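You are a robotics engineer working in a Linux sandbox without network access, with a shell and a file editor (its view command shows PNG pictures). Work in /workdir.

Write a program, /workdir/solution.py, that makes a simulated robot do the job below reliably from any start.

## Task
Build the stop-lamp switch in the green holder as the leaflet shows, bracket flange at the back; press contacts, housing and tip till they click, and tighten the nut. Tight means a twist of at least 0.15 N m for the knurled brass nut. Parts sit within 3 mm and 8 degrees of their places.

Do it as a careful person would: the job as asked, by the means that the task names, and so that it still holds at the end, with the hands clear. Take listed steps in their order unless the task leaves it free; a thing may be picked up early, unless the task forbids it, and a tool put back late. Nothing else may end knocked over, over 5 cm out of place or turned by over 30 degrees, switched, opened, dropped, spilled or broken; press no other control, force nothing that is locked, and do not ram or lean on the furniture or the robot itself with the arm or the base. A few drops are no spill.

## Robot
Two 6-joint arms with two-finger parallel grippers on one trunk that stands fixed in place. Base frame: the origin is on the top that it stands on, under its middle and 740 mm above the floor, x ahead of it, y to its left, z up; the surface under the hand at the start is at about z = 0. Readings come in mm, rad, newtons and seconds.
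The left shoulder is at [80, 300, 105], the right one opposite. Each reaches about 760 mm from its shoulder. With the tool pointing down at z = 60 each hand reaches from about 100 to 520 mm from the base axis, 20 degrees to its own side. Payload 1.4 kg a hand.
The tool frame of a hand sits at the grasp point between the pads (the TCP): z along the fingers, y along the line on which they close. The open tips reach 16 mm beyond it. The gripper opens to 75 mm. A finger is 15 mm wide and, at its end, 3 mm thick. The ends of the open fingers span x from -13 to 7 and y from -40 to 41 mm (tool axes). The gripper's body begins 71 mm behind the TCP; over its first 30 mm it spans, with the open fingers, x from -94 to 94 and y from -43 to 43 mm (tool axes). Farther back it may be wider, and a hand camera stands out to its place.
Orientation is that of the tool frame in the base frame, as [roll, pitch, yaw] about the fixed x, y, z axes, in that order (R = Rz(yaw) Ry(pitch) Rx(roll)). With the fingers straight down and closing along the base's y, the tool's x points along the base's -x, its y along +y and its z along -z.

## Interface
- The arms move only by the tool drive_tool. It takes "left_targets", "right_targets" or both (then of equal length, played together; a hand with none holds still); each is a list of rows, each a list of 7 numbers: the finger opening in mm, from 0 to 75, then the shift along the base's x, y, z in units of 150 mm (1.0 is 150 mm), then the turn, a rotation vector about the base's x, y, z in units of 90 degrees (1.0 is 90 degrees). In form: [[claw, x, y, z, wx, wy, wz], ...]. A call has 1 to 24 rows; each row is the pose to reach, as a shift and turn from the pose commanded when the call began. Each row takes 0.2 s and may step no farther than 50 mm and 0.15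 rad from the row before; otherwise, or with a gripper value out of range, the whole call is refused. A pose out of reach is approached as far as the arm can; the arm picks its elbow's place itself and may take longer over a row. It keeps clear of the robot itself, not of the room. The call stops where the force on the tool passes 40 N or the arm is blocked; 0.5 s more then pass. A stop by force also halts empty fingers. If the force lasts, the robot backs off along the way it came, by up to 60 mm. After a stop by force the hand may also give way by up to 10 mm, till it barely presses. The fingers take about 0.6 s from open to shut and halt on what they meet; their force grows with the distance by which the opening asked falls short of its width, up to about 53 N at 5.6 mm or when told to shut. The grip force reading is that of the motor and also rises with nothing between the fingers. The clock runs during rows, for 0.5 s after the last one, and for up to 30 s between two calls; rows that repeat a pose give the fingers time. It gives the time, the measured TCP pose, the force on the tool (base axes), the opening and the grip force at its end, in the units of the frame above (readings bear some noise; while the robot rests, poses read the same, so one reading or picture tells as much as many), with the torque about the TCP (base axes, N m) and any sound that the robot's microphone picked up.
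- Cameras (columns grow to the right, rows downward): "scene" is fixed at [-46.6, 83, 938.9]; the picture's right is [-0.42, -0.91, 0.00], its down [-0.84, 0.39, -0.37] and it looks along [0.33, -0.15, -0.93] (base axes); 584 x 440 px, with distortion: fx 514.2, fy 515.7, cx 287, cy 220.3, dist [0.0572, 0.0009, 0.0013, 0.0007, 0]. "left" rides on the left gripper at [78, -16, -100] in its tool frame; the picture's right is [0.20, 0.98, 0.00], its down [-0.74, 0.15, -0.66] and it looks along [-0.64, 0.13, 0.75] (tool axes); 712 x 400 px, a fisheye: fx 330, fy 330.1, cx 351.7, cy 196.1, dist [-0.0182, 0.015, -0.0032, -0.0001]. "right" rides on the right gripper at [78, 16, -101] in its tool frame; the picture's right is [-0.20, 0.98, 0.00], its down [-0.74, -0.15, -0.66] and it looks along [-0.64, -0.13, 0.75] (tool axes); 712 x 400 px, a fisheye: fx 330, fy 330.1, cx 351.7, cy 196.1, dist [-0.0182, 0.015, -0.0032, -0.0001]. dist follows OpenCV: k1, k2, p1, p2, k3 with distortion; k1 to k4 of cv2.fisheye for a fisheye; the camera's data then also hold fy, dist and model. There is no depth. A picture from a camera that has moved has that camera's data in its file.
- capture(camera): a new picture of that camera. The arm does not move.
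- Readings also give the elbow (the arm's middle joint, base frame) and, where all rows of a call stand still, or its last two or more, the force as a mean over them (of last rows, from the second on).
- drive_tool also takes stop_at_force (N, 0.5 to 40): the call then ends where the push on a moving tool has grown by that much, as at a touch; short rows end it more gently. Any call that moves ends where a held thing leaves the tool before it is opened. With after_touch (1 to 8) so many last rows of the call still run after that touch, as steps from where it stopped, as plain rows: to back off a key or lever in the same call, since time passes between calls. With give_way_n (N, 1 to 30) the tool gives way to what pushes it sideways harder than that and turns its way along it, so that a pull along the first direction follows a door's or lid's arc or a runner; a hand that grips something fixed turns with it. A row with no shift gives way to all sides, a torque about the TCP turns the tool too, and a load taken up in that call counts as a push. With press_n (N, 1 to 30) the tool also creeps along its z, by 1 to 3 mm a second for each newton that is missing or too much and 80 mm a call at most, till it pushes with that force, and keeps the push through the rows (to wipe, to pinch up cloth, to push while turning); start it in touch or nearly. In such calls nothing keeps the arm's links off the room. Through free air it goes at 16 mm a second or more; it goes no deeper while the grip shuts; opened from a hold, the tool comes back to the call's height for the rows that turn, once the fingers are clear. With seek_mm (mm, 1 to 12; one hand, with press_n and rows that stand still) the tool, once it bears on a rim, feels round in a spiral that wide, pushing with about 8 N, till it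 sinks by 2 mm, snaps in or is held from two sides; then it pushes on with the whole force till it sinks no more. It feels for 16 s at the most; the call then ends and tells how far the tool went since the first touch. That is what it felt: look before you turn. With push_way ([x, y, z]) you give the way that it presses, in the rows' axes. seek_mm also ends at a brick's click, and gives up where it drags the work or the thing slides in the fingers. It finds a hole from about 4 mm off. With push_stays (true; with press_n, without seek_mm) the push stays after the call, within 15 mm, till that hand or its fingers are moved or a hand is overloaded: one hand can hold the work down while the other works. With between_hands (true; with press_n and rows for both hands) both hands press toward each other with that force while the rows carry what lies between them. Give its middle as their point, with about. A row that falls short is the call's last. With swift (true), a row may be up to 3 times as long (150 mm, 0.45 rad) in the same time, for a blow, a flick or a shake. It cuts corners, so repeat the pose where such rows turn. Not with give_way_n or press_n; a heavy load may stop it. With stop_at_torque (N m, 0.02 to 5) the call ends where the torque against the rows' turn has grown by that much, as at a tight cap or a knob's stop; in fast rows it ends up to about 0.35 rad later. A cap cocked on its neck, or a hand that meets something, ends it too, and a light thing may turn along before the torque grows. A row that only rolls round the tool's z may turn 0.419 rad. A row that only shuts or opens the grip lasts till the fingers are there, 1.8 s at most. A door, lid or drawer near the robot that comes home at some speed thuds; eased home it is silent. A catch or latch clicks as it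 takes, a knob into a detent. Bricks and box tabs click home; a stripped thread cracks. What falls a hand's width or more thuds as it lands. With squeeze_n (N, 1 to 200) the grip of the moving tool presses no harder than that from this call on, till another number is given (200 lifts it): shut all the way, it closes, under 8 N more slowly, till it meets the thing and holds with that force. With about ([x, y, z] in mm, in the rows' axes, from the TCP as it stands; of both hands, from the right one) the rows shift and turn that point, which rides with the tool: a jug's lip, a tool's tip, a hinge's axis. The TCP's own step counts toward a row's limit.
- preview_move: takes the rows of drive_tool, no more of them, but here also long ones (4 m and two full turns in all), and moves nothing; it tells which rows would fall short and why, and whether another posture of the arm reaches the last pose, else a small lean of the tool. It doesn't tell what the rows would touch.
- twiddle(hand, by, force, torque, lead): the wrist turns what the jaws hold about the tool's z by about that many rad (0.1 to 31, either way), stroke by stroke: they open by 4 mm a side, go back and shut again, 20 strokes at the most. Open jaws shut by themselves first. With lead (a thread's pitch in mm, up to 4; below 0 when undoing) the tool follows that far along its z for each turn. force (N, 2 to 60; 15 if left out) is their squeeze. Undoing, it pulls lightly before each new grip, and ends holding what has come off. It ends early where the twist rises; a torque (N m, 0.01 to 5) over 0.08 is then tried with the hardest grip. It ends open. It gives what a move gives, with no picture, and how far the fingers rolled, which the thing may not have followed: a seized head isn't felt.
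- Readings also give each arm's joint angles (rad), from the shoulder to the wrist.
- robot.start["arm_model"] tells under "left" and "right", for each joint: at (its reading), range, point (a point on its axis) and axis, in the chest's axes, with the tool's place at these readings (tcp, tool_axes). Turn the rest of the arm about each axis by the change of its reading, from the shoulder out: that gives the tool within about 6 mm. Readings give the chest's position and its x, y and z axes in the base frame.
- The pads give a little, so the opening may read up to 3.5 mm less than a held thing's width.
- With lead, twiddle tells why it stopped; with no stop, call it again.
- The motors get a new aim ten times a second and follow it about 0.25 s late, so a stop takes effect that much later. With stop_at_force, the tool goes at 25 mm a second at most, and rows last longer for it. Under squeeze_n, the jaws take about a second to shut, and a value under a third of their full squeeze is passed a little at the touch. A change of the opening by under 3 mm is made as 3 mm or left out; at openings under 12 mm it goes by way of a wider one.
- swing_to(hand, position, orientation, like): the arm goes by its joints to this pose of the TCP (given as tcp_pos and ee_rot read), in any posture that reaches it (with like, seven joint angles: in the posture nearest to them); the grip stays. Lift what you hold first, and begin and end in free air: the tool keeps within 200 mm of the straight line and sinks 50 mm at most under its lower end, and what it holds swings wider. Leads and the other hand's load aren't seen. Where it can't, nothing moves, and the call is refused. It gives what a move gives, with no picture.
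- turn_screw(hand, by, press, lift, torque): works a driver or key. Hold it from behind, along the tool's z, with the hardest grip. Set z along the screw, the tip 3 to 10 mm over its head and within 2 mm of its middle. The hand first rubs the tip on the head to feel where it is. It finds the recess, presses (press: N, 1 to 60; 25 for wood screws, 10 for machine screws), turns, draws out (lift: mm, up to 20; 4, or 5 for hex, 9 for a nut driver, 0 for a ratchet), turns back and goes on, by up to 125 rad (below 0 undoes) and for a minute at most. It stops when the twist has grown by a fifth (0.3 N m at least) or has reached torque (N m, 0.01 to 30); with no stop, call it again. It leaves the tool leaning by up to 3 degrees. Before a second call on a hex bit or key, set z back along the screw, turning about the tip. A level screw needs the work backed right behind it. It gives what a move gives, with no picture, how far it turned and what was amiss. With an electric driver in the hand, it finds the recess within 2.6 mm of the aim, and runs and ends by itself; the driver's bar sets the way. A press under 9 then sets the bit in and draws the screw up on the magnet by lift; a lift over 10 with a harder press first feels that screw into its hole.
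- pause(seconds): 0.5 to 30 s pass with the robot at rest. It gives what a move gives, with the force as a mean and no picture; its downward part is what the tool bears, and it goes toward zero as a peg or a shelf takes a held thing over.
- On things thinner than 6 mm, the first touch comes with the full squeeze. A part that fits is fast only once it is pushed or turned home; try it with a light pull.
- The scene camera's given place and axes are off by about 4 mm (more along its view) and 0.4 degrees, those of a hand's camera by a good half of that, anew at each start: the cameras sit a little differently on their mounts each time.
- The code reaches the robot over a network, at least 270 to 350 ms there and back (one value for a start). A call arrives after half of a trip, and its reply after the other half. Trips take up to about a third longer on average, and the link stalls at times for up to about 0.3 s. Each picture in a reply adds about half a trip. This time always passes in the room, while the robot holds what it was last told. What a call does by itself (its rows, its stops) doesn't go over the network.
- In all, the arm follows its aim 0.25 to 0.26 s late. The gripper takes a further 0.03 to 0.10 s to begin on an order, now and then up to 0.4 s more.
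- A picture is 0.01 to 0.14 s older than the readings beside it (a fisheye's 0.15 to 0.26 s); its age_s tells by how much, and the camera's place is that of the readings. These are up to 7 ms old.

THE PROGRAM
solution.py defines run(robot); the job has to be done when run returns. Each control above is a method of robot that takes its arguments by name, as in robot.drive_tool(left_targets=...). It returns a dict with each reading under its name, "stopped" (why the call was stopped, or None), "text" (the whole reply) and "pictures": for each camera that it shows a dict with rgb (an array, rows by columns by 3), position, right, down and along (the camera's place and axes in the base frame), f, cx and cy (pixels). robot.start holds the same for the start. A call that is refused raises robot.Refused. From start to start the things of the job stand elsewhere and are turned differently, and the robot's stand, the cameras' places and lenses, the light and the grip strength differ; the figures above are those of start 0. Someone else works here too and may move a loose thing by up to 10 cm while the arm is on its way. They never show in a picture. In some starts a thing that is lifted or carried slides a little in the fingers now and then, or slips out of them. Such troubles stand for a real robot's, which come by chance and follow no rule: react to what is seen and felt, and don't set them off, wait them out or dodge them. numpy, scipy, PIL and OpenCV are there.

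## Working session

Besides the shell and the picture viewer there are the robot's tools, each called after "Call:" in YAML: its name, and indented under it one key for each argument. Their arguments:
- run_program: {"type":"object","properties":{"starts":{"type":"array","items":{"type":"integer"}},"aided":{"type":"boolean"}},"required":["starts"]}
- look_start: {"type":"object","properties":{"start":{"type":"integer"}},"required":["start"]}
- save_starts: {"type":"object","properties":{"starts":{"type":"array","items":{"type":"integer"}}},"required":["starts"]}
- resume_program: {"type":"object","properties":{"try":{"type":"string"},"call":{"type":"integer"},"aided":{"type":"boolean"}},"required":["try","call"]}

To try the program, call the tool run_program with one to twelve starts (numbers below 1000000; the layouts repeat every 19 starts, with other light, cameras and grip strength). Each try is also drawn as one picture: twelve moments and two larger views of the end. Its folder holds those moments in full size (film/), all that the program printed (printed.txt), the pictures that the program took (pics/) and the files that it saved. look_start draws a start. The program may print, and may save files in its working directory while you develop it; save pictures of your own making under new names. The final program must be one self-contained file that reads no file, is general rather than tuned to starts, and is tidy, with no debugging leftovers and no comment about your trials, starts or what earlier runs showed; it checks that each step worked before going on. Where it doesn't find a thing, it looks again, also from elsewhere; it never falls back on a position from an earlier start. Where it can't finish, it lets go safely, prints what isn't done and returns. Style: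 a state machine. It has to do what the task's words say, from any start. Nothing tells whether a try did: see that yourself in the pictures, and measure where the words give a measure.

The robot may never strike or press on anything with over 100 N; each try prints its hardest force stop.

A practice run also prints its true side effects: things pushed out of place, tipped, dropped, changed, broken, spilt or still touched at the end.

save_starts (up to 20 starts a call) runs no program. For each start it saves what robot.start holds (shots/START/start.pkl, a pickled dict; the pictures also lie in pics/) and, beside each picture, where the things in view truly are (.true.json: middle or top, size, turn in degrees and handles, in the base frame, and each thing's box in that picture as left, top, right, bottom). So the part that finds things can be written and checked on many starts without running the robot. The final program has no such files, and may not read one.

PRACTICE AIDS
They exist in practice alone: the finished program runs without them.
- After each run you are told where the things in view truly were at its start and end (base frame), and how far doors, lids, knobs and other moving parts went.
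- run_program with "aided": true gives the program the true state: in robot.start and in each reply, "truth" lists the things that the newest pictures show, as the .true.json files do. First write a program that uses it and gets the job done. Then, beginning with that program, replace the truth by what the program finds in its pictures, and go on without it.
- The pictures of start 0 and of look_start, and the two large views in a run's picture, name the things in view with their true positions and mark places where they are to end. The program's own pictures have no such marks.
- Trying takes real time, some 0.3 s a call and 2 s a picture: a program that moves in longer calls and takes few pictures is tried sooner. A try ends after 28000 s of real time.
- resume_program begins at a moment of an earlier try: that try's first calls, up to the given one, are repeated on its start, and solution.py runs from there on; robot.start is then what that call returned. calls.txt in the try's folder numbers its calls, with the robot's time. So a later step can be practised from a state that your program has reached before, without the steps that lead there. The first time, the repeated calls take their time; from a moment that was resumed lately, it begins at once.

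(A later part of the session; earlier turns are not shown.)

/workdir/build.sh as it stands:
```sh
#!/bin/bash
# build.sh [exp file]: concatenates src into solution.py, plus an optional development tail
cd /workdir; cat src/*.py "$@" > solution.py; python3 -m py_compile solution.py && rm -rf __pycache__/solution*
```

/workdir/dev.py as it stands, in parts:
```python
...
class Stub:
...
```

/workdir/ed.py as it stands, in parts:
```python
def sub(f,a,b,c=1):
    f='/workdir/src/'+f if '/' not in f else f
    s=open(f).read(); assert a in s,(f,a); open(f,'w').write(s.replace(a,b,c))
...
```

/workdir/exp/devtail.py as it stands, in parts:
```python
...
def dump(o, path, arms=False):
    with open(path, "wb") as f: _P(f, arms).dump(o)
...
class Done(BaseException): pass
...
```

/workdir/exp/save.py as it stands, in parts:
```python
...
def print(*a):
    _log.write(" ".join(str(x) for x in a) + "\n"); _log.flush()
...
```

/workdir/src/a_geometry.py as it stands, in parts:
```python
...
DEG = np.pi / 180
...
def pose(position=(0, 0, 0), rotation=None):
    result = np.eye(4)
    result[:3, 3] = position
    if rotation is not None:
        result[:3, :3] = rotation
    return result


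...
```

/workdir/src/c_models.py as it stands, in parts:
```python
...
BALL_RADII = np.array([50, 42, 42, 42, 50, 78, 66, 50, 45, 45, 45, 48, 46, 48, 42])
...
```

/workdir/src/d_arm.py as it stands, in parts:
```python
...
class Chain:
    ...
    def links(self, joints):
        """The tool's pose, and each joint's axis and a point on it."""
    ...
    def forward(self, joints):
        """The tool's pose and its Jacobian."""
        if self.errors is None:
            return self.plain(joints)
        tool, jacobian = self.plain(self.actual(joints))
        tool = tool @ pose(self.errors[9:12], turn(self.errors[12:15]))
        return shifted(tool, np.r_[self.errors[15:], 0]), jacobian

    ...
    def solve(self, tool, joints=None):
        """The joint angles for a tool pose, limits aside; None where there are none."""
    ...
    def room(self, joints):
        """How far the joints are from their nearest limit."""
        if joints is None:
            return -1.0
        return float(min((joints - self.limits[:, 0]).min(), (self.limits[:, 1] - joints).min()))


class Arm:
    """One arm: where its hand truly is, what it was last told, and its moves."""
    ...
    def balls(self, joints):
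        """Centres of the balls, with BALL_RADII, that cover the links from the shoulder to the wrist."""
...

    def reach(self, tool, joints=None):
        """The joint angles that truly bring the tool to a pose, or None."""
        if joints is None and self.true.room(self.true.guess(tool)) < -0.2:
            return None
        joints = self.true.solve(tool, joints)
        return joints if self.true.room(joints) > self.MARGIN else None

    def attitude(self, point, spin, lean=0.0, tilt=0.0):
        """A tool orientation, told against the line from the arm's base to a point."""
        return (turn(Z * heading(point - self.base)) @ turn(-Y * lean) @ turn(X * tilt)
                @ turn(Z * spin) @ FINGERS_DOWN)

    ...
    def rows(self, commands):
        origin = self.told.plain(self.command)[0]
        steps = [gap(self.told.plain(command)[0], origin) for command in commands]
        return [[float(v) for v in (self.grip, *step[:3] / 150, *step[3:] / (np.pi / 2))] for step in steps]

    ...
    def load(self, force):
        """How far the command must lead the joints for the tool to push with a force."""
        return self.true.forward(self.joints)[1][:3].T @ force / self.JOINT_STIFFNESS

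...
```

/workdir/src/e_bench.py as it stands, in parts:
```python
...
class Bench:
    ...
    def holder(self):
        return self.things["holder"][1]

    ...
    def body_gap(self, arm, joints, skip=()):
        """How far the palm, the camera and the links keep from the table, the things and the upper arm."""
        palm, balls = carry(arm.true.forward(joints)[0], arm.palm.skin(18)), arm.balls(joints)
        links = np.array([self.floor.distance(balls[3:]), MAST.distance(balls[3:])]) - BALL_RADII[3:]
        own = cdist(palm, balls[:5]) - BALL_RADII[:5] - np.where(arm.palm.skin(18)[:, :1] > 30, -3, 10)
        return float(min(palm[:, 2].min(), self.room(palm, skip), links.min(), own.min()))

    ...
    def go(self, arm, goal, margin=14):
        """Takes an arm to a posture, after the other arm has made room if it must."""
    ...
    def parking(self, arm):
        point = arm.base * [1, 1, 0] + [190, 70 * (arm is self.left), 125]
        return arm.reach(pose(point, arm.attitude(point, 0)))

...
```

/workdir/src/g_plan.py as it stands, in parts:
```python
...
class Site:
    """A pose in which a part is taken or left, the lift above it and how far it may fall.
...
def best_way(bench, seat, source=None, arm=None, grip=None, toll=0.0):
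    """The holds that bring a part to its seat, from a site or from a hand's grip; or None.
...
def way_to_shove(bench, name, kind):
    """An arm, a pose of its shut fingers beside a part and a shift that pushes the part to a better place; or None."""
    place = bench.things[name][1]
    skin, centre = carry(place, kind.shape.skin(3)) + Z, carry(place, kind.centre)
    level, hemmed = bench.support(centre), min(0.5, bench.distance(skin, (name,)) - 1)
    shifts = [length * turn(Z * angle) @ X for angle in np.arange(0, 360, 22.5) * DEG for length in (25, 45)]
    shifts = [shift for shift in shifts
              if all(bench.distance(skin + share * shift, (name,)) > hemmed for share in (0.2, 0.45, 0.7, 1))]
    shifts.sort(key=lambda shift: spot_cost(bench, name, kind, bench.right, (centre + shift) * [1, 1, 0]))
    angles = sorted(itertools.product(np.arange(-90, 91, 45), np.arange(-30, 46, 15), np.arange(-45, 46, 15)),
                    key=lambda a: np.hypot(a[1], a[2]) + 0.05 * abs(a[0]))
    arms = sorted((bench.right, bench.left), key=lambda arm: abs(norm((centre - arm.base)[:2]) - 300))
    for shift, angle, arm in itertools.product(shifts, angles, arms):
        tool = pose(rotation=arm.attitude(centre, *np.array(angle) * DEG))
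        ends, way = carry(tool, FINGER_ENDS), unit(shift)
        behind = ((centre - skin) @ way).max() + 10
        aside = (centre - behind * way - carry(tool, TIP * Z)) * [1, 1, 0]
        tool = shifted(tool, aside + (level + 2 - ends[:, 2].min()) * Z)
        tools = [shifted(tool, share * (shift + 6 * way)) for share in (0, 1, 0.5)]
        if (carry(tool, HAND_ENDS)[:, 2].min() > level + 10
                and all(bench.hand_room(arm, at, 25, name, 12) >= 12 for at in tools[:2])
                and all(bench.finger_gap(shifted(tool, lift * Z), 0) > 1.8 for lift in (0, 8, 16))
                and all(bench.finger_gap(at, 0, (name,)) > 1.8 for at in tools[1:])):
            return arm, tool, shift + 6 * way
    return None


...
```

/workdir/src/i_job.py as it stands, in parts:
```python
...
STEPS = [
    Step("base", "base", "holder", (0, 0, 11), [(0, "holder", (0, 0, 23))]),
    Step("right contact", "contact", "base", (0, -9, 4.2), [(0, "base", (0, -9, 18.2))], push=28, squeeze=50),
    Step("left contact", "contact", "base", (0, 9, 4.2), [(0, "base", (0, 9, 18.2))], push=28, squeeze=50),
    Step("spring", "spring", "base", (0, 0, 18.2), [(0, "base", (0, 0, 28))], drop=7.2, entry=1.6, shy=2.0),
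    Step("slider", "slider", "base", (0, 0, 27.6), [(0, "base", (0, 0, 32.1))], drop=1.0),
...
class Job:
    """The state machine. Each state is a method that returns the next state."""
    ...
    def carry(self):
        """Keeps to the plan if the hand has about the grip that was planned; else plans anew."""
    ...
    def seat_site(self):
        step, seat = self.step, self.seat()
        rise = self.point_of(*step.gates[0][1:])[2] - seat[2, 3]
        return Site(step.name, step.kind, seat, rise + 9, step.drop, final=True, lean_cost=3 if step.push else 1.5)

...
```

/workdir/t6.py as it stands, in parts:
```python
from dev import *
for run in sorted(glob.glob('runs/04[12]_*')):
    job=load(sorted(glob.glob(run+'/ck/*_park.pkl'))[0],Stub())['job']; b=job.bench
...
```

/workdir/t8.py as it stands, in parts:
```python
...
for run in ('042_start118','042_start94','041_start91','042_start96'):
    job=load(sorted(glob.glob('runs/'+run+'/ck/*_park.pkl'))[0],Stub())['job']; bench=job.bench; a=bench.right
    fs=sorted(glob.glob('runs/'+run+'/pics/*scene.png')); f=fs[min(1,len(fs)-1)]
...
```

View /workdir/v/a.png

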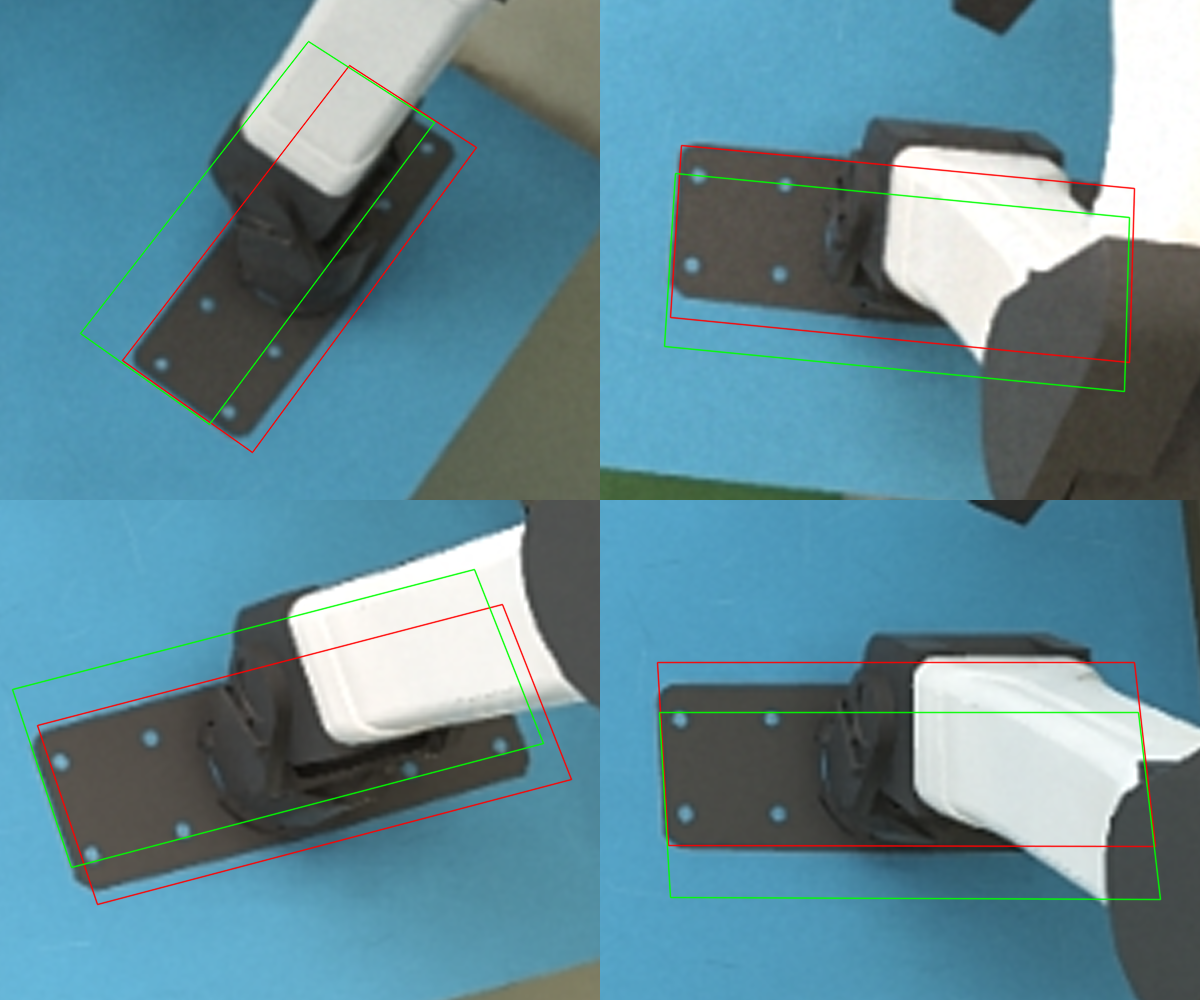

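```bash
cd /workdir
grep -l preview_move exp/* *.py 2>/dev/null; grep -h -B8 -A10 preview_move exp/*.py | head -60; grep -h -i -m3 "fall\|short" runs/026*/log.txt | cut -c1-400 | head
```

```text
exp/e2.py
exp/e3.py
    g2 = a.reach(b.holder @ pose([-14.5, 0, 30], FINGERS_DOWN)); a.send(a.spread([g2], 2), stop_at_force=8); rec("stop8"); print(a.reply["text"])
    c = a.command.copy()
    a.send([c] * 2); rec("still")
    a.send(a.spread([g], 5) + [g]); rec("up")
    g3 = a.reach(b.holder @ pose([-14.5, 0, 41], FINGERS_DOWN)); settle(g3); rec("over")
    a.send([g3] * 20, press_n=20); rec("press_n"); print(a.reply["text"])
    a.send([a.command] * 2); rec("still")
    a.send(a.spread([g], 5) + [g]); rec("up")
    print(robot.preview_move(right_targets=[[10, 0, 0, .2, 0, 0, 0], [10, 0, 0, 1.5, 0, 0, 0]]))
    print(robot.preview_move(right_targets=[[10, -1.6, .3, 0, 0, 0, 0], [10, -2, .5, 0, 0, 0, 0]]))
--
        q = arm.reach(pose(p, R))
        if q is None: continue
        palm, balls = carry(arm.true.forward(q)[0], arm.palm.skin(18)), arm.balls(q)
        own = (cdist(palm, balls[:5]) - BALL_RADII[:5] - 6).min()
        if own > 10 or palm[:, 2].min() < 10: continue
        mid = q.copy(); mid[1:4] = arm.command[1:4]
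        cmds = [arm.command + (mid - arm.command) * s for s in (0.33, 0.67, 1)] + [mid + (q - mid) * s for s in (0.3, 0.55, 0.75, 0.9, 1)]
        arm.grip = 40
        try: rep = robot.preview_move(right_targets=arm.rows(cmds))["text"]
        except robot.Refused as e: rep = "REFUSED " + str(e)
        out.append((q, own, rep))
    pickle.dump(out, open("prev.pkl", "wb"))grep: runs/026*/log.txt: No such file or directory
```

```bash
cd /workdir && cat > exp/cfg.py <<'EOF'
def patch(job):
    def next_part():
        bench = job.bench; arm = bench.right; robot = bench.robot
        bench.go(arm, bench.parking(arm)); arm.grip = 32; out = []
        for spin, lean, tilt in ((-30, 0, 22), (30, 0, -22), (-30, 0, -22), (0, 0, 0), (45, 0, 0), (-45, 0, 0), (90, 0, 0), (-90, 0, 0), (105, -45, 0), (-30, -25, 0), (0, -20, 0), (30, 10, 0)):
            lo, hi = 60, 210
            for _ in range(7):
                r = (lo + hi) / 2
                p = carry(bench.holder, [-258 + r, -220, 25])
                q = arm.reach(pose(p, arm.attitude(p, spin * DEG, lean * DEG, tilt * DEG)))
                ok, rep = False, "limits"
                if q is not None:
                    mid = q.copy(); mid[1:4] = arm.command[1:4]
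                    cmds = [arm.command + (mid - arm.command) * s for s in (0.33, 0.67, 1)] + [mid + (q - mid) * s for s in (0.3, 0.55, 0.75, 0.9, 1)]
                    try: rep = robot.r.preview_move(right_targets=arm.rows(cmds))["text"]
                    except robot.Refused as e: rep = "REFUSED " + str(e)
                    ok = "short" not in rep and "REFUSED" not in rep
                out.append(((spin, lean, tilt), r, q, ok, rep))
                lo, hi = (lo, r) if ok else (r, hi)
        dump(dict(job=job, out=out), "prev.pkl", True)
        raise Done()
    job.next_part = next_part
    Job.__getstate__ = lambda s: {a: b for a, b in s.__dict__.items() if not callable(b)}
EOF
./build.sh exp/devtail.py
```

```text
(no output)
```

Call:
run_program:
  starts: [118,94,95]

```text
start 118: the program ran to its end; ended at 186 s after 153 calls; force stops 0; side effects: none; picture: runs/043_start118/film.png
truly, at the start (base frame, mm): white terminal base middle [259.0, -76.0, 14.0], turned -100.0 degrees; steel spring middle [449.0, 103.0, 7.0], turned -69.0 degrees; yellow slider middle [339.0, 132.0, 8.0], turned -16.0 degrees; black plunger middle [318.0, -292.0, 20.0], turned -94.0 degrees; pedal bracket middle [157.0, -112.0, 2.0], turned -68.0 degrees; steel washer middle [263.0, -247.0, 18.0], turned -90.0 degrees; blue switch housing middle [274.0, -378.0, 26.0], turned -118.0 degrees; knurled brass nut middle [350.0, -153.0, 5.0], turned -120.0 degrees; red rubber tip middle [375.0, 8.0, 6.0], turned -87.0 degrees; fifth switch plunger middle [405.0, 286.0, 31.0], slid to 0.0 (shut 0.0, open 8.0); white door switch middle [402.0, 287.0, 8.0], turned -20.0 degrees; sixth switch plunger middle [406.0, 225.0, 31.0], slid to 0.0 (shut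 0.0, open 8.0); third switch plunger middle [325.0, 286.0, 31.0], slid to 0.0 (shut 0.0, open 8.0); white door switch middle [402.0, 224.0, 8.0], turned 7.0 degrees; white door switch middle [322.0, 287.0, 8.0], turned -20.0 degrees; fourth switch plunger middle [326.0, 224.0, 31.0], slid to 0.0 (shut 0.0, open 8.0)
truly, at the end (base frame, mm): white terminal base middle [259.0, -76.0, 14.0], turned -100.0 degrees; steel spring middle [449.0, 103.0, 7.0], turned -69.0 degrees; yellow slider middle [339.0, 132.0, 8.0], turned -16.0 degrees; black plunger middle [318.0, -292.0, 20.0], turned -94.0 degrees; pedal bracket middle [157.0, -112.0, 2.0], turned -68.0 degrees; steel washer middle [263.0, -247.0, 18.0], turned -90.0 degrees; brass contact middle [263.0, 97.0, 20.0], turned -90.0 degrees; brass contact middle [263.0, 59.0, 20.0], turned -90.0 degrees; blue switch housing middle [274.0, -378.0, 26.0], turned -118.0 degrees; knurled brass nut middle [350.0, -153.0, 5.0], turned -120.0 degrees; red rubber tip middle [375.0, 8.0, 6.0], turned -87.0 degrees; first switch plunger middle [246.0, 289.0, 31.0], slid to 0.0 (shut 0.0, open 8.0); white door switch middle [242.0, 289.0, 8.0], turned 13.0 degrees; third switch plunger middle [325.0, 286.0, 31.0], slid to 0.0 (shut 0.0, open 8.0); white door switch middle [322.0, 287.0, 8.0], turned -20.0 degrees; second switch plunger middle [246.0, 224.0, 31.0], slid to 0.0 (shut 0.0, open 8.0)
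truly, parts that move: fifth switch plunger slides from 0 (shut) to 8 (open) mm: 0 at the start, 0 to 0 on the way, 0 at the end; sixth switch plunger slides from 0 (shut) to 8 (open) mm: 0 at the start, 0 to 0 on the way, 0 at the end; third switch plunger slides from 0 (shut) to 8 (open) mm: 0 at the start, 0 to 0 on the way, 0 at the end; fourth switch plunger slides from 0 (shut) to 8 (open) mm: 0 at the start, 0 to 0 on the way, 0 at the end; first switch plunger slides from 0 (shut) to 8 (open) mm: 0 at the start, 0 to 0 on the way, 0 at the end; second switch plunger slides from 0 (shut) to 8 (open) mm: 0 at the start, 0 to 0 on the way, 0 at the end

start 94: the program ran to its end; ended at 184 s after 146 calls; force stops 0; side effects: none; picture: runs/043_start94/film.png
truly, at the start (base frame, mm): white terminal base middle [181.0, 17.0, 14.0], turned 120.0 degrees; steel spring middle [328.0, 25.0, 7.0], turned -5.0 degrees; yellow slider middle [215.0, -53.0, 8.0], turned 30.0 degrees; black plunger middle [420.0, -226.0, 20.0], turned 122.0 degrees; pedal bracket middle [100.0, -88.0, 2.0], turned 9.0 degrees; steel washer middle [263.0, -247.0, 18.0], turned -90.0 degrees; brass contact middle [263.0, 97.0, 20.0], turned -90.0 degrees; blue switch housing middle [337.0, -345.0, 26.0], turned 56.0 degrees; knurled brass nut middle [358.0, -218.0, 5.0], turned 10.0 degrees; red rubber tip middle [343.0, 73.0, 6.0], turned -78.0 degrees; fifth switch plunger middle [405.0, 286.0, 31.0], slid to 0.0 (shut 0.0, open 8.0); white door switch middle [402.0, 287.0, 8.0], turned -20.0 degrees; sixth switch plunger middle [406.0, 225.0, 31.0], slid to 0.0 (shut 0.0, open 8.0); third switch plunger middle [325.0, 286.0, 31.0], slid to 0.0 (shut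 0.0, open 8.0); white door switch middle [402.0, 224.0, 8.0], turned 7.0 degrees; white door switch middle [322.0, 287.0, 8.0], turned -20.0 degrees
truly, at the end (base frame, mm): white terminal base middle [181.0, 17.0, 14.0], turned 120.0 degrees; steel spring middle [328.0, 25.0, 7.0], turned -5.0 degrees; yellow slider middle [215.0, -53.0, 8.0], turned 30.0 degrees; black plunger middle [420.0, -226.0, 20.0], turned 122.0 degrees; pedal bracket middle [100.0, -88.0, 2.0], turned 9.0 degrees; steel washer middle [263.0, -247.0, 18.0], turned -90.0 degrees; brass contact middle [263.0, 97.0, 20.0], turned -90.0 degrees; brass contact middle [263.0, 59.0, 20.0], turned -90.0 degrees; blue switch housing middle [337.0, -345.0, 26.0], turned 56.0 degrees; knurled brass nut middle [358.0, -218.0, 5.0], turned 10.0 degrees; red rubber tip middle [343.0, 73.0, 6.0], turned -78.0 degrees; first switch plunger middle [246.0, 289.0, 31.0], slid to 0.0 (shut 0.0, open 8.0); white door switch middle [242.0, 289.0, 8.0], turned 13.0 degrees; third switch plunger middle [325.0, 286.0, 31.0], slid to 0.0 (shut 0.0, open 8.0); white door switch middle [322.0, 287.0, 8.0], turned -20.0 degrees; second switch plunger middle [246.0, 224.0, 31.0], slid to 0.0 (shut 0.0, open 8.0)
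truly, parts that move: fifth switch plunger slides from 0 (shut) to 8 (open) mm: 0 at the start, 0 to 0 on the way, 0 at the end; sixth switch plunger slides from 0 (shut) to 8 (open) mm: 0 at the start, 0 to 0 on the way, 0 at the end; third switch plunger slides from 0 (shut) to 8 (open) mm: 0 at the start, 0 to 0 on the way, 0 at the end; first switch plunger slides from 0 (shut) to 8 (open) mm: 0 at the start, 0 to 0 on the way, 0 at the end; second switch plunger slides from 0 (shut) to 8 (open) mm: 0 at the start, 0 to 0 on the way, 0 at the end; fourth switch plunger slides from 0 (shut) to 8 (open) mm: 0 at the start, 0 to 0 on the way, 0 at the end

start 95: the program ran to its end; ended at 198 s after 153 calls; force stops 0; side effects: none; picture: runs/043_start95/film.png
truly, at the start (base frame, mm): white terminal base middle [326.0, 42.0, 14.0], turned -48.0 degrees; steel spring middle [312.0, -24.0, 7.0], turned 172.0 degrees; yellow slider middle [349.0, -142.0, 8.0], turned -131.0 degrees; black plunger middle [297.0, -14.0, 20.0], turned -107.0 degrees; pedal bracket middle [216.0, -108.0, 2.0], turned 18.0 degrees; steel washer middle [265.0, -223.0, 6.0], turned -98.0 degrees; blue switch housing middle [300.0, -320.0, 26.0], turned 179.0 degrees; knurled brass nut middle [157.0, -307.0, 5.0], turned -72.0 degrees; red rubber tip middle [428.0, -273.0, 6.0], turned 157.0 degrees; fifth switch plunger middle [405.0, 286.0, 31.0], slid to 0.0 (shut 0.0, open 8.0); white door switch middle [402.0, 287.0, 8.0], turned -20.0 degrees; sixth switch plunger middle [406.0, 225.0, 31.0], slid to 0.0 (shut 0.0, open 8.0); third switch plunger middle [325.0, 286.0, 31.0], slid to 0.0 (shut 0.0, open 8.0); white door switch middle [402.0, 224.0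, 8.0], turned 7.0 degrees; white door switch middle [322.0, 287.0, 8.0], turned -20.0 degrees; fourth switch plunger middle [326.0, 224.0, 31.0], slid to 0.0 (shut 0.0, open 8.0)
truly, at the end (base frame, mm): white terminal base middle [326.0, 42.0, 14.0], turned -48.0 degrees; steel spring middle [312.0, -24.0, 7.0], turned 172.0 degrees; yellow slider middle [349.0, -142.0, 8.0], turned -131.0 degrees; black plunger middle [297.0, -14.0, 20.0], turned -107.0 degrees; pedal bracket middle [216.0, -108.0, 2.0], turned 18.0 degrees; steel washer middle [265.0, -223.0, 6.0], turned -98.0 degrees; brass contact middle [263.0, 97.0, 20.0], turned -90.0 degrees; brass contact middle [263.0, 59.0, 20.0], turned -90.0 degrees; blue switch housing middle [300.0, -320.0, 26.0], turned 179.0 degrees; knurled brass nut middle [157.0, -307.0, 5.0], turned -72.0 degrees; red rubber tip middle [428.0, -273.0, 6.0], turned 157.0 degrees; first switch plunger middle [246.0, 289.0, 31.0], slid to 0.0 (shut 0.0, open 8.0); white door switch middle [242.0, 289.0, 8.0], turned 13.0 degrees; third switch plunger middle [325.0, 286.0, 31.0], slid to 0.0 (shut 0.0, open 8.0); white door switch middle [322.0, 287.0, 8.0], turned -20.0 degrees; second switch plunger middle [246.0, 224.0, 31.0], slid to 0.0 (shut 0.0, open 8.0)
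truly, parts that move: fifth switch plunger slides from 0 (shut) to 8 (open) mm: 0 at the start, 0 to 0 on the way, 0 at the end; sixth switch plunger slides from 0 (shut) to 8 (open) mm: 0 at the start, 0 to 0 on the way, 0 at the end; third switch plunger slides from 0 (shut) to 8 (open) mm: 0 at the start, 0 to 0 on the way, 0 at the end; fourth switch plunger slides from 0 (shut) to 8 (open) mm: 0 at the start, 0 to 0 on the way, 0 at the end; first switch plunger slides from 0 (shut) to 8 (open) mm: 0 at the start, 0 to 0 on the way, 0 at the end; second switch plunger slides from 0 (shut) to 8 (open) mm: 0 at the start, 0 to 0 on the way, 0 at the end
```

```bash
cd /workdir && cat > t7.py <<'EOF'
from dev import *
import copy
def own(arm,j,errors):
    a=copy.copy(arm); a.true=copy.copy(arm.true); a.true.errors=errors
    skin=arm.palm.skin(18); palm=carry(a.true.forward(j)[0],skin)
    o=(cdist(palm,a.balls(j)[:5])-BALL_RADII[:5]).min(1); cam=skin[:,0]>30
    return np.array([o[cam].min(),o[~cam].min()]).round()
D=[load(r+'/prev.pkl',Stub()) for r in sorted(glob.glob('runs/043_*'))]
for d in D: print(d['job'].bench.right.true.errors[[3,15,16]].round(3), d['job'].bench.holder[:2,3].round())
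for k in range(12):
  for d in D:
    a=d['job'].bench.right; o=d['out'][7*k:7*k+7]; ok=[x for x in o if x[3]]; bad=[x for x in o if not x[3]]
    if not ok: print(o[0][0],'none',o[0][4][:150]); continue
    x=min(ok,key=lambda x:x[1]); q=x[2]
    tool=a.true.forward(q)[0]; z=np.zeros(17); z[16]=a.true.errors[16]; z[15]=d['job'].bench.holder[0,3]-318
    c=copy.copy(a.true); c.errors=z; qp=c.solve(tool,q)
    print(x[0],'r %.0f'%x[1],'shifted',own(a,q,a.true.errors),'told',own(a,q,z*0),'phys',own(a,qp,z),q.round(2),(max(bad,key=lambda x:x[1])[4].replace('\n',' ')[:130] if bad and d is D[0] else ''))
EOF
python3 t7.py
```

```text
[ 0.08 25.16  1.77] [320. -83.]
[ -0.07 -12.41   2.07] [324. -79.]
[ 0.02  8.8  15.76] [319. -67.]
(-30, 0, 22) r 147 shifted [-18.  37.] told [-11.  57.] phys [-1. 57.] [-0.5  -0.15  2.46  0.93  1.2   0.01] right hand would fall short: row 8 (row 8: the arm would meet the robot's body; short by 4.0 mm and 0.0 rad; no clear posture reac
(-30, 0, 22) r 113 shifted [-13.  43.] told [-11.  31.] phys [-23.  27.] [-0.45 -0.12  2.46  1.08  1.22  0.02] 
(-30, 0, 22) r 137 shifted [-18.  48.] told [-12.  54.] phys [-12.  55.] [-0.43 -0.1   2.43  0.99  1.23 -0.01] 
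(30, 0, -22) r 169 shifted [-22.  55.] told [-6. 73.] phys [-1. 75.] [ 0.39 -0.09  2.4   0.9   1.89 -0.08] right hand would fall short: row 8 (row 8: the arm would meet the robot's body; short by 5.0 mm and 0.0 rad; no clear posture reac
(30, 0, -22) r 150 shifted [-1. 74.] told [-6. 61.] phys [-19.  58.] [ 0.38 -0.01  2.35  1.03  1.92 -0.12] 
(30, 0, -22) r 165 shifted [-11.  60.] told [-8. 68.] phys [-4. 66.] [ 0.41 -0.07  2.4   0.93  1.92 -0.13] 
(-30, 0, -22) r 94 shifted [  2. -31.] told [ 12. -20.] phys [  7. -13.] [ 0.3  -0.53  2.62  1.1   1.89  0.88] right hand would fall short: row 8 (row 8: the arm would meet the robot's body; short by 3.0 mm and 0.0 rad; no clear posture reac
(-30, 0, -22) r 80 shifted [ 8. -9.] told [  1. -16.] phys [  3. -25.] [ 0.29 -0.4   2.58  1.17  1.93  0.82] 
(-30, 0, -22) r 88 shifted [ -7. -19.] told [ -1. -16.] phys [ -7. -12.] [ 0.36 -0.52  2.62  1.11  1.93  0.79] 
(0, 0, 0) r 169 shifted [-21.  60.] told [-3. 75.] phys [ 2. 82.] [-0.03 -0.23  2.42  0.86  1.54 -0.01] right hand would fall short: row 8 (row 8: the arm would meet the robot's body; short by 5.0 mm and 0.0 rad; no clear posture reac
(0, 0, 0) r 150 shifted [ 1. 82.] told [-6. 70.] phys [-17.  64.] [-0.   -0.13  2.37  0.99  1.56 -0.01] 
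(0, 0, 0) r 165 shifted [-8. 72.] told [-2. 79.] phys [-1. 79.] [ 0.   -0.18  2.39  0.9   1.56 -0.04] 
(45, 0, 0) r 134 shifted [-15.  -3.] told [-7. 17.] phys [ 0. 18.] [ 0.19 -0.44  2.55  0.93  1.55 -0.58] right hand would fall short: row 8 (row 8: the arm would meet the robot's body; short by 3.0 mm and 0.0 rad; no clear posture reac
(45, 0, 0) r 103 shifted [-8.  6.] told [-12.  -5.] phys [-19. -10.] [ 0.2  -0.38  2.55  1.07  1.56 -0.6 ] 
(45, 0, 0) r 119 shifted [-6. -7.] told [-8.  0.] phys [-2. -0.] [ 0.23 -0.45  2.57  1.    1.56 -0.63] 
(-45, 0, 0) r 94 shifted [ -2. -31.] told [ -1. -15.] phys [  5. -15.] [-0.35 -0.63  2.64  1.04  1.53  0.46] right hand would fall short: row 8 (row 8: the arm would meet the robot's body; short by 4.0 mm and 0.0 rad; no clear posture reac
(-45, 0, 0) r 86 shifted [10. -7.] told [  8. -19.] phys [  1. -21.] [-0.23 -0.46  2.59  1.11  1.56  0.54] 
(-45, 0, 0) r 87 shifted [-10. -19.] told [ -7. -13.] phys [ -9. -12.] [-0.25 -0.57  2.63  1.07  1.56  0.42] 
(90, 0, 0) r 113 shifted [ 27. -28.] told [ 28. -15.] phys [40. -9.] [ 0.43 -0.69  2.66  1.07  1.55 -1.12] right hand would fall short: row 8 (row 8: the arm would meet the robot's body; short by 3.0 mm and 0.0 rad; no clear posture reac
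(90, 0, 0) r 98 shifted [43. -6.] told [ 40. -17.] phys [ 31. -23.] [ 0.37 -0.55  2.63  1.15  1.57 -1.21] 
(90, 0, 0) r 110 shifted [ 40. -20.] told [ 38. -14.] phys [ 45. -13.] [ 0.41 -0.65  2.66  1.11  1.57 -1.25] 
(-90, 0, 0) r 119 shifted [ 52. -22.] told [61. -5.] phys [69. -0.] [-0.49 -0.65  2.65  1.05  1.53  1.1 ] right hand would fall short: row 8 (row 8: the arm would meet the robot's body; short by 3.0 mm and 0.0 rad; no clear posture reac
(-90, 0, 0) r 106 shifted [73.  5.] told [68. -5.] phys [ 59. -13.] [-0.35 -0.5   2.61  1.12  1.56  1.2 ] 
(-90, 0, 0) r 113 shifted [ 53. -14.] told [59. -7.] phys [58. -8.] [-0.41 -0.57  2.63  1.06  1.55  1.08] 
(105, -45, 0) r 61 shifted [ 53. -20.] told [ 57. -12.] phys [68.  1.] [ 0.25 -0.02  2.54  1.3   1.35 -1.63] 
(105, -45, 0) none limits
(105, -45, 0) r 61 shifted [69. -8.] told [68. -7.] phys [75. -4.] [ 0.39  0.03  2.5   1.37  1.44 -1.67] 
(-30, -25, 0) r 61 shifted [-12. -22.] told [-13.  -6.] phys [-4. -2.] [-0.21 -0.2   2.58  1.11  1.61  0.36] 
(-30, -25, 0) r 61 shifted [ 8. 11.] told [7. 1.] phys [-4. -2.] [-0.11 -0.02  2.46  1.24  1.62  0.4 ] 
(-30, -25, 0) r 61 shifted [-15.  -5.] told [-12.  -0.] phys [-12.   2.] [-0.02 -0.13  2.54  1.15  1.65  0.35] 
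(0, -20, 0) r 134 shifted [-9. 50.] told [-3. 68.] phys [ 9. 73.] [-0.03  0.02  2.35  1.04  1.54 -0.01] right hand would fall short: row 8 (row 8: the arm would meet the robot's body; short by 4.0 mm and 0.017 rad; no clear posture re
(0, -20, 0) r 105 shifted [-0. 61.] told [-10.  52.] phys [-13.  43.] [ 0.    0.07  2.32  1.2   1.56 -0.01] 
(0, -20, 0) r 128 shifted [-1. 59.] told [ 2. 66.] phys [ 5. 67.] [ 0.03  0.05  2.32  1.1   1.58 -0.03] 
(30, 10, 0) r 181 shifted [-15.  38.] told [-7. 53.] phys [ 1. 60.] [ 0.11 -0.39  2.51  0.75  1.56 -0.4 ] right hand would fall short: row 8 (row 8: the arm would meet the robot's body; short by 5.0 mm and 0.017 rad; no clear posture re
(30, 10, 0) r 162 shifted [ 1. 59.] told [-9. 50.] phys [-12.  42.] [ 0.11 -0.28  2.47  0.87  1.58 -0.42] 
(30, 10, 0) r 170 shifted [-4. 39.] told [-5. 47.] phys [ 1. 46.] [ 0.12 -0.38  2.52  0.81  1.57 -0.45] 
```

```bash
cd /workdir
cat mc.py; cat ed.py
```

```text
"""planner Monte Carlo: mc.py part n [runs]"""
from dev import *
import dev
dev.note=lambda *a: (print("     ",*a) if "-vv" in sys.argv else None)
part=sys.argv[1]; n=int(sys.argv[2]); rng=np.random.default_rng(int(sys.argv[3]) if len(sys.argv)>3 else 0)
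cks=[sorted(glob.glob(r+'/ck/*_%s_plan.pkl'%part.replace(' ','')))[:1] for r in sorted(glob.glob('runs/02[14-9]_start*')+glob.glob('runs/0[3-9]*_start*'))]
cks=[c[0] for c in cks if c]
import collections; tally=collections.Counter()
for i in range(n):
    ck=cks[i%len(cks)]; job=load(ck,Stub())['job']; b=job.bench; step=job.step; [a.true.limits.__setitem__((2,0),0.7) for a in (b.left,b.right)]; kind=step.kind
    b.shunned=[]; job.misses=0; b.ruled_out=[]; job.leads={s.name:[] for s in STEPS}; src=b.things.pop(step.name)[1][:3,3]
    r=rng.integers(len(kind.rests))
    while True:
        s=rng.uniform(); p=(src*s+b.holder[:3,3]*(1-s)+rng.normal(size=3)*40)*[1,1,0]
        place=pose(p,turn(Z*rng.uniform(0,7)))@kind.rests[r]; sk=carry(place,kind.shape.skin(2))
        if b.distance(sk)>0.3 and b.floor.distance(sk).min()>0: break
    start=place; b.put(step.name,kind.shape,place); gapn=b.distance(sk,(step.name,)); way=[]; t=time.time()
    for k in range(5):
        if job.plan()==job.shove: way.append('FAIL'); break
        way.append('%s%.0f>%.0f%s'%(job.hold.arm.side[0],np.arccos(min(1,-job.hold.tool[2,2]))/DEG,np.arccos(min(1,-job.goal.tool[2,2]))/DEG,'!' if job.goal.site.final else ''))
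        if job.goal.site.final: break
        b.put(step.name,kind.shape,(job.goal.site.tips_to or job.goal.site).place); way[-1]+="t"*bool(job.goal.site.tips_to)
    ok=way[-1].endswith('!'); tally[(int(r),len(way) if ok else 'F')]+=1
    if not ok or len(way)>2 or '-v' in sys.argv: print(ck.split('/')[1],'rest',r,show_pose(b,start),'gap%.0f'%gapn,way,'%.0fs'%(time.time()-t))
print(part,[round(float(kind.steadiness(r)),2) for r in kind.rests],sorted(tally.items(),key=str))
def sub(f,a,b,c=1):
    f='/workdir/src/'+f if '/' not in f else f
    s=open(f).read(); assert a in s,(f,a); open(f,'w').write(s.replace(a,b,c))
def between(f,a,b,new):
    f='/workdir/src/'+f if '/' not in f else f
    s=open(f).read(); i=s.index(a); j=s.index(b,i+1) if b else len(s); open(f,'w').write(s[:i]+new+s[j:])
```

```bash
cd /workdir && PYTHONPATH=/workdir python3 - <<'EOF'
from ed import *
sub('d_arm.py','''    def reach(self, tool, joints=None):''','''    def own_gap(self, joints):
        """How far the palm and the camera keep from the upper arm; the robot goes by its readings in this."""
        tool, _, points = self.told.links(joints)
        balls = points[1] + np.linspace(0, 0.8, 5)[:, None] * (points[2] - points[1])
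        return (cdist(carry(tool, self.palm.skin(18)), balls) - BALL_RADII[:5]).min() + 2

    def reach(self, tool, joints=None):''')
sub('e_bench.py','''        own = cdist(palm, balls[:5]) - BALL_RADII[:5] - np.where(arm.palm.skin(18)[:, :1] > 30, -3, 10)
        return float(min(palm[:, 2].min(), self.room(palm, skip), links.min(), own.min()))''','''        return float(min(palm[:, 2].min(), self.room(palm, skip), links.min(), arm.own_gap(joints)))''')
sub('g_plan.py','np.arange(-90, 91, 45), np.arange(-30, 46, 15), np.arange(-45, 46, 15)','np.arange(-90, 91, 45), np.arange(-45, 46, 15), np.arange(-45, 46, 15)')
EOF
cat > mc2.py <<'EOF'
"""every layout's parts (as planned in a run) against other starts' calibrations: mc2.py k n"""
from dev import *
import dev, copy
dev.note=lambda *a: None
runs=sorted(glob.glob('runs/04[12]_*')+glob.glob('runs/036_*')+glob.glob('runs/037_*'))
runs=[r for r in runs if glob.glob(r+'/ck/*_park.pkl')]
CAL={}
for r in runs:
    b=load(sorted(glob.glob(r+'/ck/*_park.pkl'))[0],Stub())['job'].bench; h=b.holder[:2,3]
    off=h-np.array([268 if h[0]<290 else 318,-180 if h[1]<-130 else -80])
    CAL[r]=[np.r_[a.true.errors[:15],a.true.errors[15:]-off] for a in (b.right,b.left)]
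pick=lambda side,sg: max((c[side] for c in CAL.values()),key=lambda e:sg*e[15])
LAY={}
for r in runs: LAY[int(r.split('start')[1])%19]=r
names=sys.argv[3].split(',') if len(sys.argv)>3 else [s.name.replace(' ','') for s in STEPS]
for lay,r in sorted(LAY.items())[int(sys.argv[1])::int(sys.argv[2])]:
    line=[]
    for name in names:
        ck=sorted(glob.glob(r+'/ck/*_%s_plan.pkl'%name))
        if not ck: continue
        res=[]
        for sg in (1,-1):
            job=load(ck[0],Stub())['job']; b=job.bench; h=b.holder[:2,3]
            off=h-np.array([268 if h[0]<290 else 318,-180 if h[1]<-130 else -80])
            for i,a in enumerate((b.right,b.left)): a.true.errors=pick(i,sg)+np.r_[np.zeros(15),off]
            step=job.step; seat=job.seat_site(); t=time.time()
            way=best_way(b,seat,source=Site(step.name,step.kind,b.things[step.name][1],26))
            res.append('FAIL' if way is None else '%s%d:%.0f'%(way[0].arm.side[0],len(way)//2,sum(h.cost for h in way)))
            if way is None: res[-1]+='+shove'*(way_to_shove(b,step.name,step.kind) is not None)
        if any(x[0]=='F' or int(x.split(':')[1])>9 for x in res): line.append(name+' '+' '.join(res))
    print(lay,r[5:],' | '.join(line),flush=True)
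EOF
(timeout 570 python3 mc2.py 0 2 > /tmp/m0.txt 2>&1 & timeout 570 python3 mc2.py 1 2 > /tmp/m1.txt 2>&1; wait); cat /tmp/m0.txt /tmp/m1.txt
```

```text
0 042_start95 nut FAIL+shove r1:2
2 042_start97 bracket r2:9 r2:10
4 042_start118 
6 042_start101 bracket r2:13 r2:12
8 042_start103 bracket r2:12 r2:11
10 042_start105 bracket r2:9 r2:10
12 041_start88 
15 041_start91 bracket r1:6 r2:10
17 041_start93 bracket r2:10 r2:10
1 042_start96 bracket r2:10 r1:5
3 042_start98 bracket r2:10 r2:10
5 042_start100 bracket r2:9 r2:10
7 042_start102 bracket r2:10 r2:10
9 042_start104 housing r2:13 r1:6
11 041_start87 
14 041_start90 
16 041_start92 
18 042_start94 bracket l2:9 l2:10
```

```bash
cd /workdir && ls && mkdir -p bak/src_15 && cp src/*.py bak/src_15/ && wc -l src/*.py && cat exp/cfg.py && cat build.sh final.sh
```

```text
__pycache__
bak
build.sh
cal1.pkl
cal1.py
cal2.py
cal3.py
cal4.py
cal5.py
dev.py
ed.py
exp
fake.py
final.sh
finger.pkl
ft0.log
ft1.log
ft1.py
ft2.py
ft3.py
ft_res.pk
kin.py
lg
lint.py
m1.log
m2.log
m_bracket.log
m_spring.log
mc.py
mc2.py
p.py
pics
runs
sheet.py
shots
solution.py
src
start0
t.py
t2.py
t3.py
t4.py
t5.py
t6.py
t7.py
t8.py
tools.py
v
   248 src/a_geometry.py
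   388 src/b_vision.py
   300 src/c_models.py
   391 src/d_arm.py
   284 src/e_bench.py
   320 src/f_find.py
   293 src/g_plan.py
   123 src/h_setup.py
   756 src/i_job.py
  3103 total
def patch(job):
    def next_part():
        bench = job.bench; arm = bench.right; robot = bench.robot
        bench.go(arm, bench.parking(arm)); arm.grip = 32; out = []
        for spin, lean, tilt in ((-30, 0, 22), (30, 0, -22), (-30, 0, -22), (0, 0, 0), (45, 0, 0), (-45, 0, 0), (90, 0, 0), (-90, 0, 0), (105, -45, 0), (-30, -25, 0), (0, -20, 0), (30, 10, 0)):
            lo, hi = 60, 210
            for _ in range(7):
                r = (lo + hi) / 2
                p = carry(bench.holder, [-258 + r, -220, 25])
                q = arm.reach(pose(p, arm.attitude(p, spin * DEG, lean * DEG, tilt * DEG)))
                ok, rep = False, "limits"
                if q is not None:
                    mid = q.copy(); mid[1:4] = arm.command[1:4]
                    cmds = [arm.command + (mid - arm.command) * s for s in (0.33, 0.67, 1)] + [mid + (q - mid) * s for s in (0.3, 0.55, 0.75, 0.9, 1)]
                    try: rep = robot.r.preview_move(right_targets=arm.rows(cmds))["text"]
                    except robot.Refused as e: rep = "REFUSED " + str(e)
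                    ok = "short" not in rep and "REFUSED" not in rep
                out.append(((spin, lean, tilt), r, q, ok, rep))
                lo, hi = (lo, r) if ok else (r, hi)
        dump(dict(job=job, out=out), "prev.pkl", True)
        raise Done()
    job.next_part = next_part
    Job.__getstate__ = lambda s: {a: b for a, b in s.__dict__.items() if not callable(b)}
#!/bin/bash
# build.sh [exp file]: concatenates src into solution.py, plus an optional development tail
cd /workdir; cat src/*.py "$@" > solution.py; python3 -m py_compile solution.py && rm -rf __pycache__/solution*
#!/bin/bash
cd /workdir; cat src/*.py | grep -v '# dev$' > solution.py; python3 -m py_compile solution.py && rm -rf __pycache__/solution*; python3 lint.py solution.py
```

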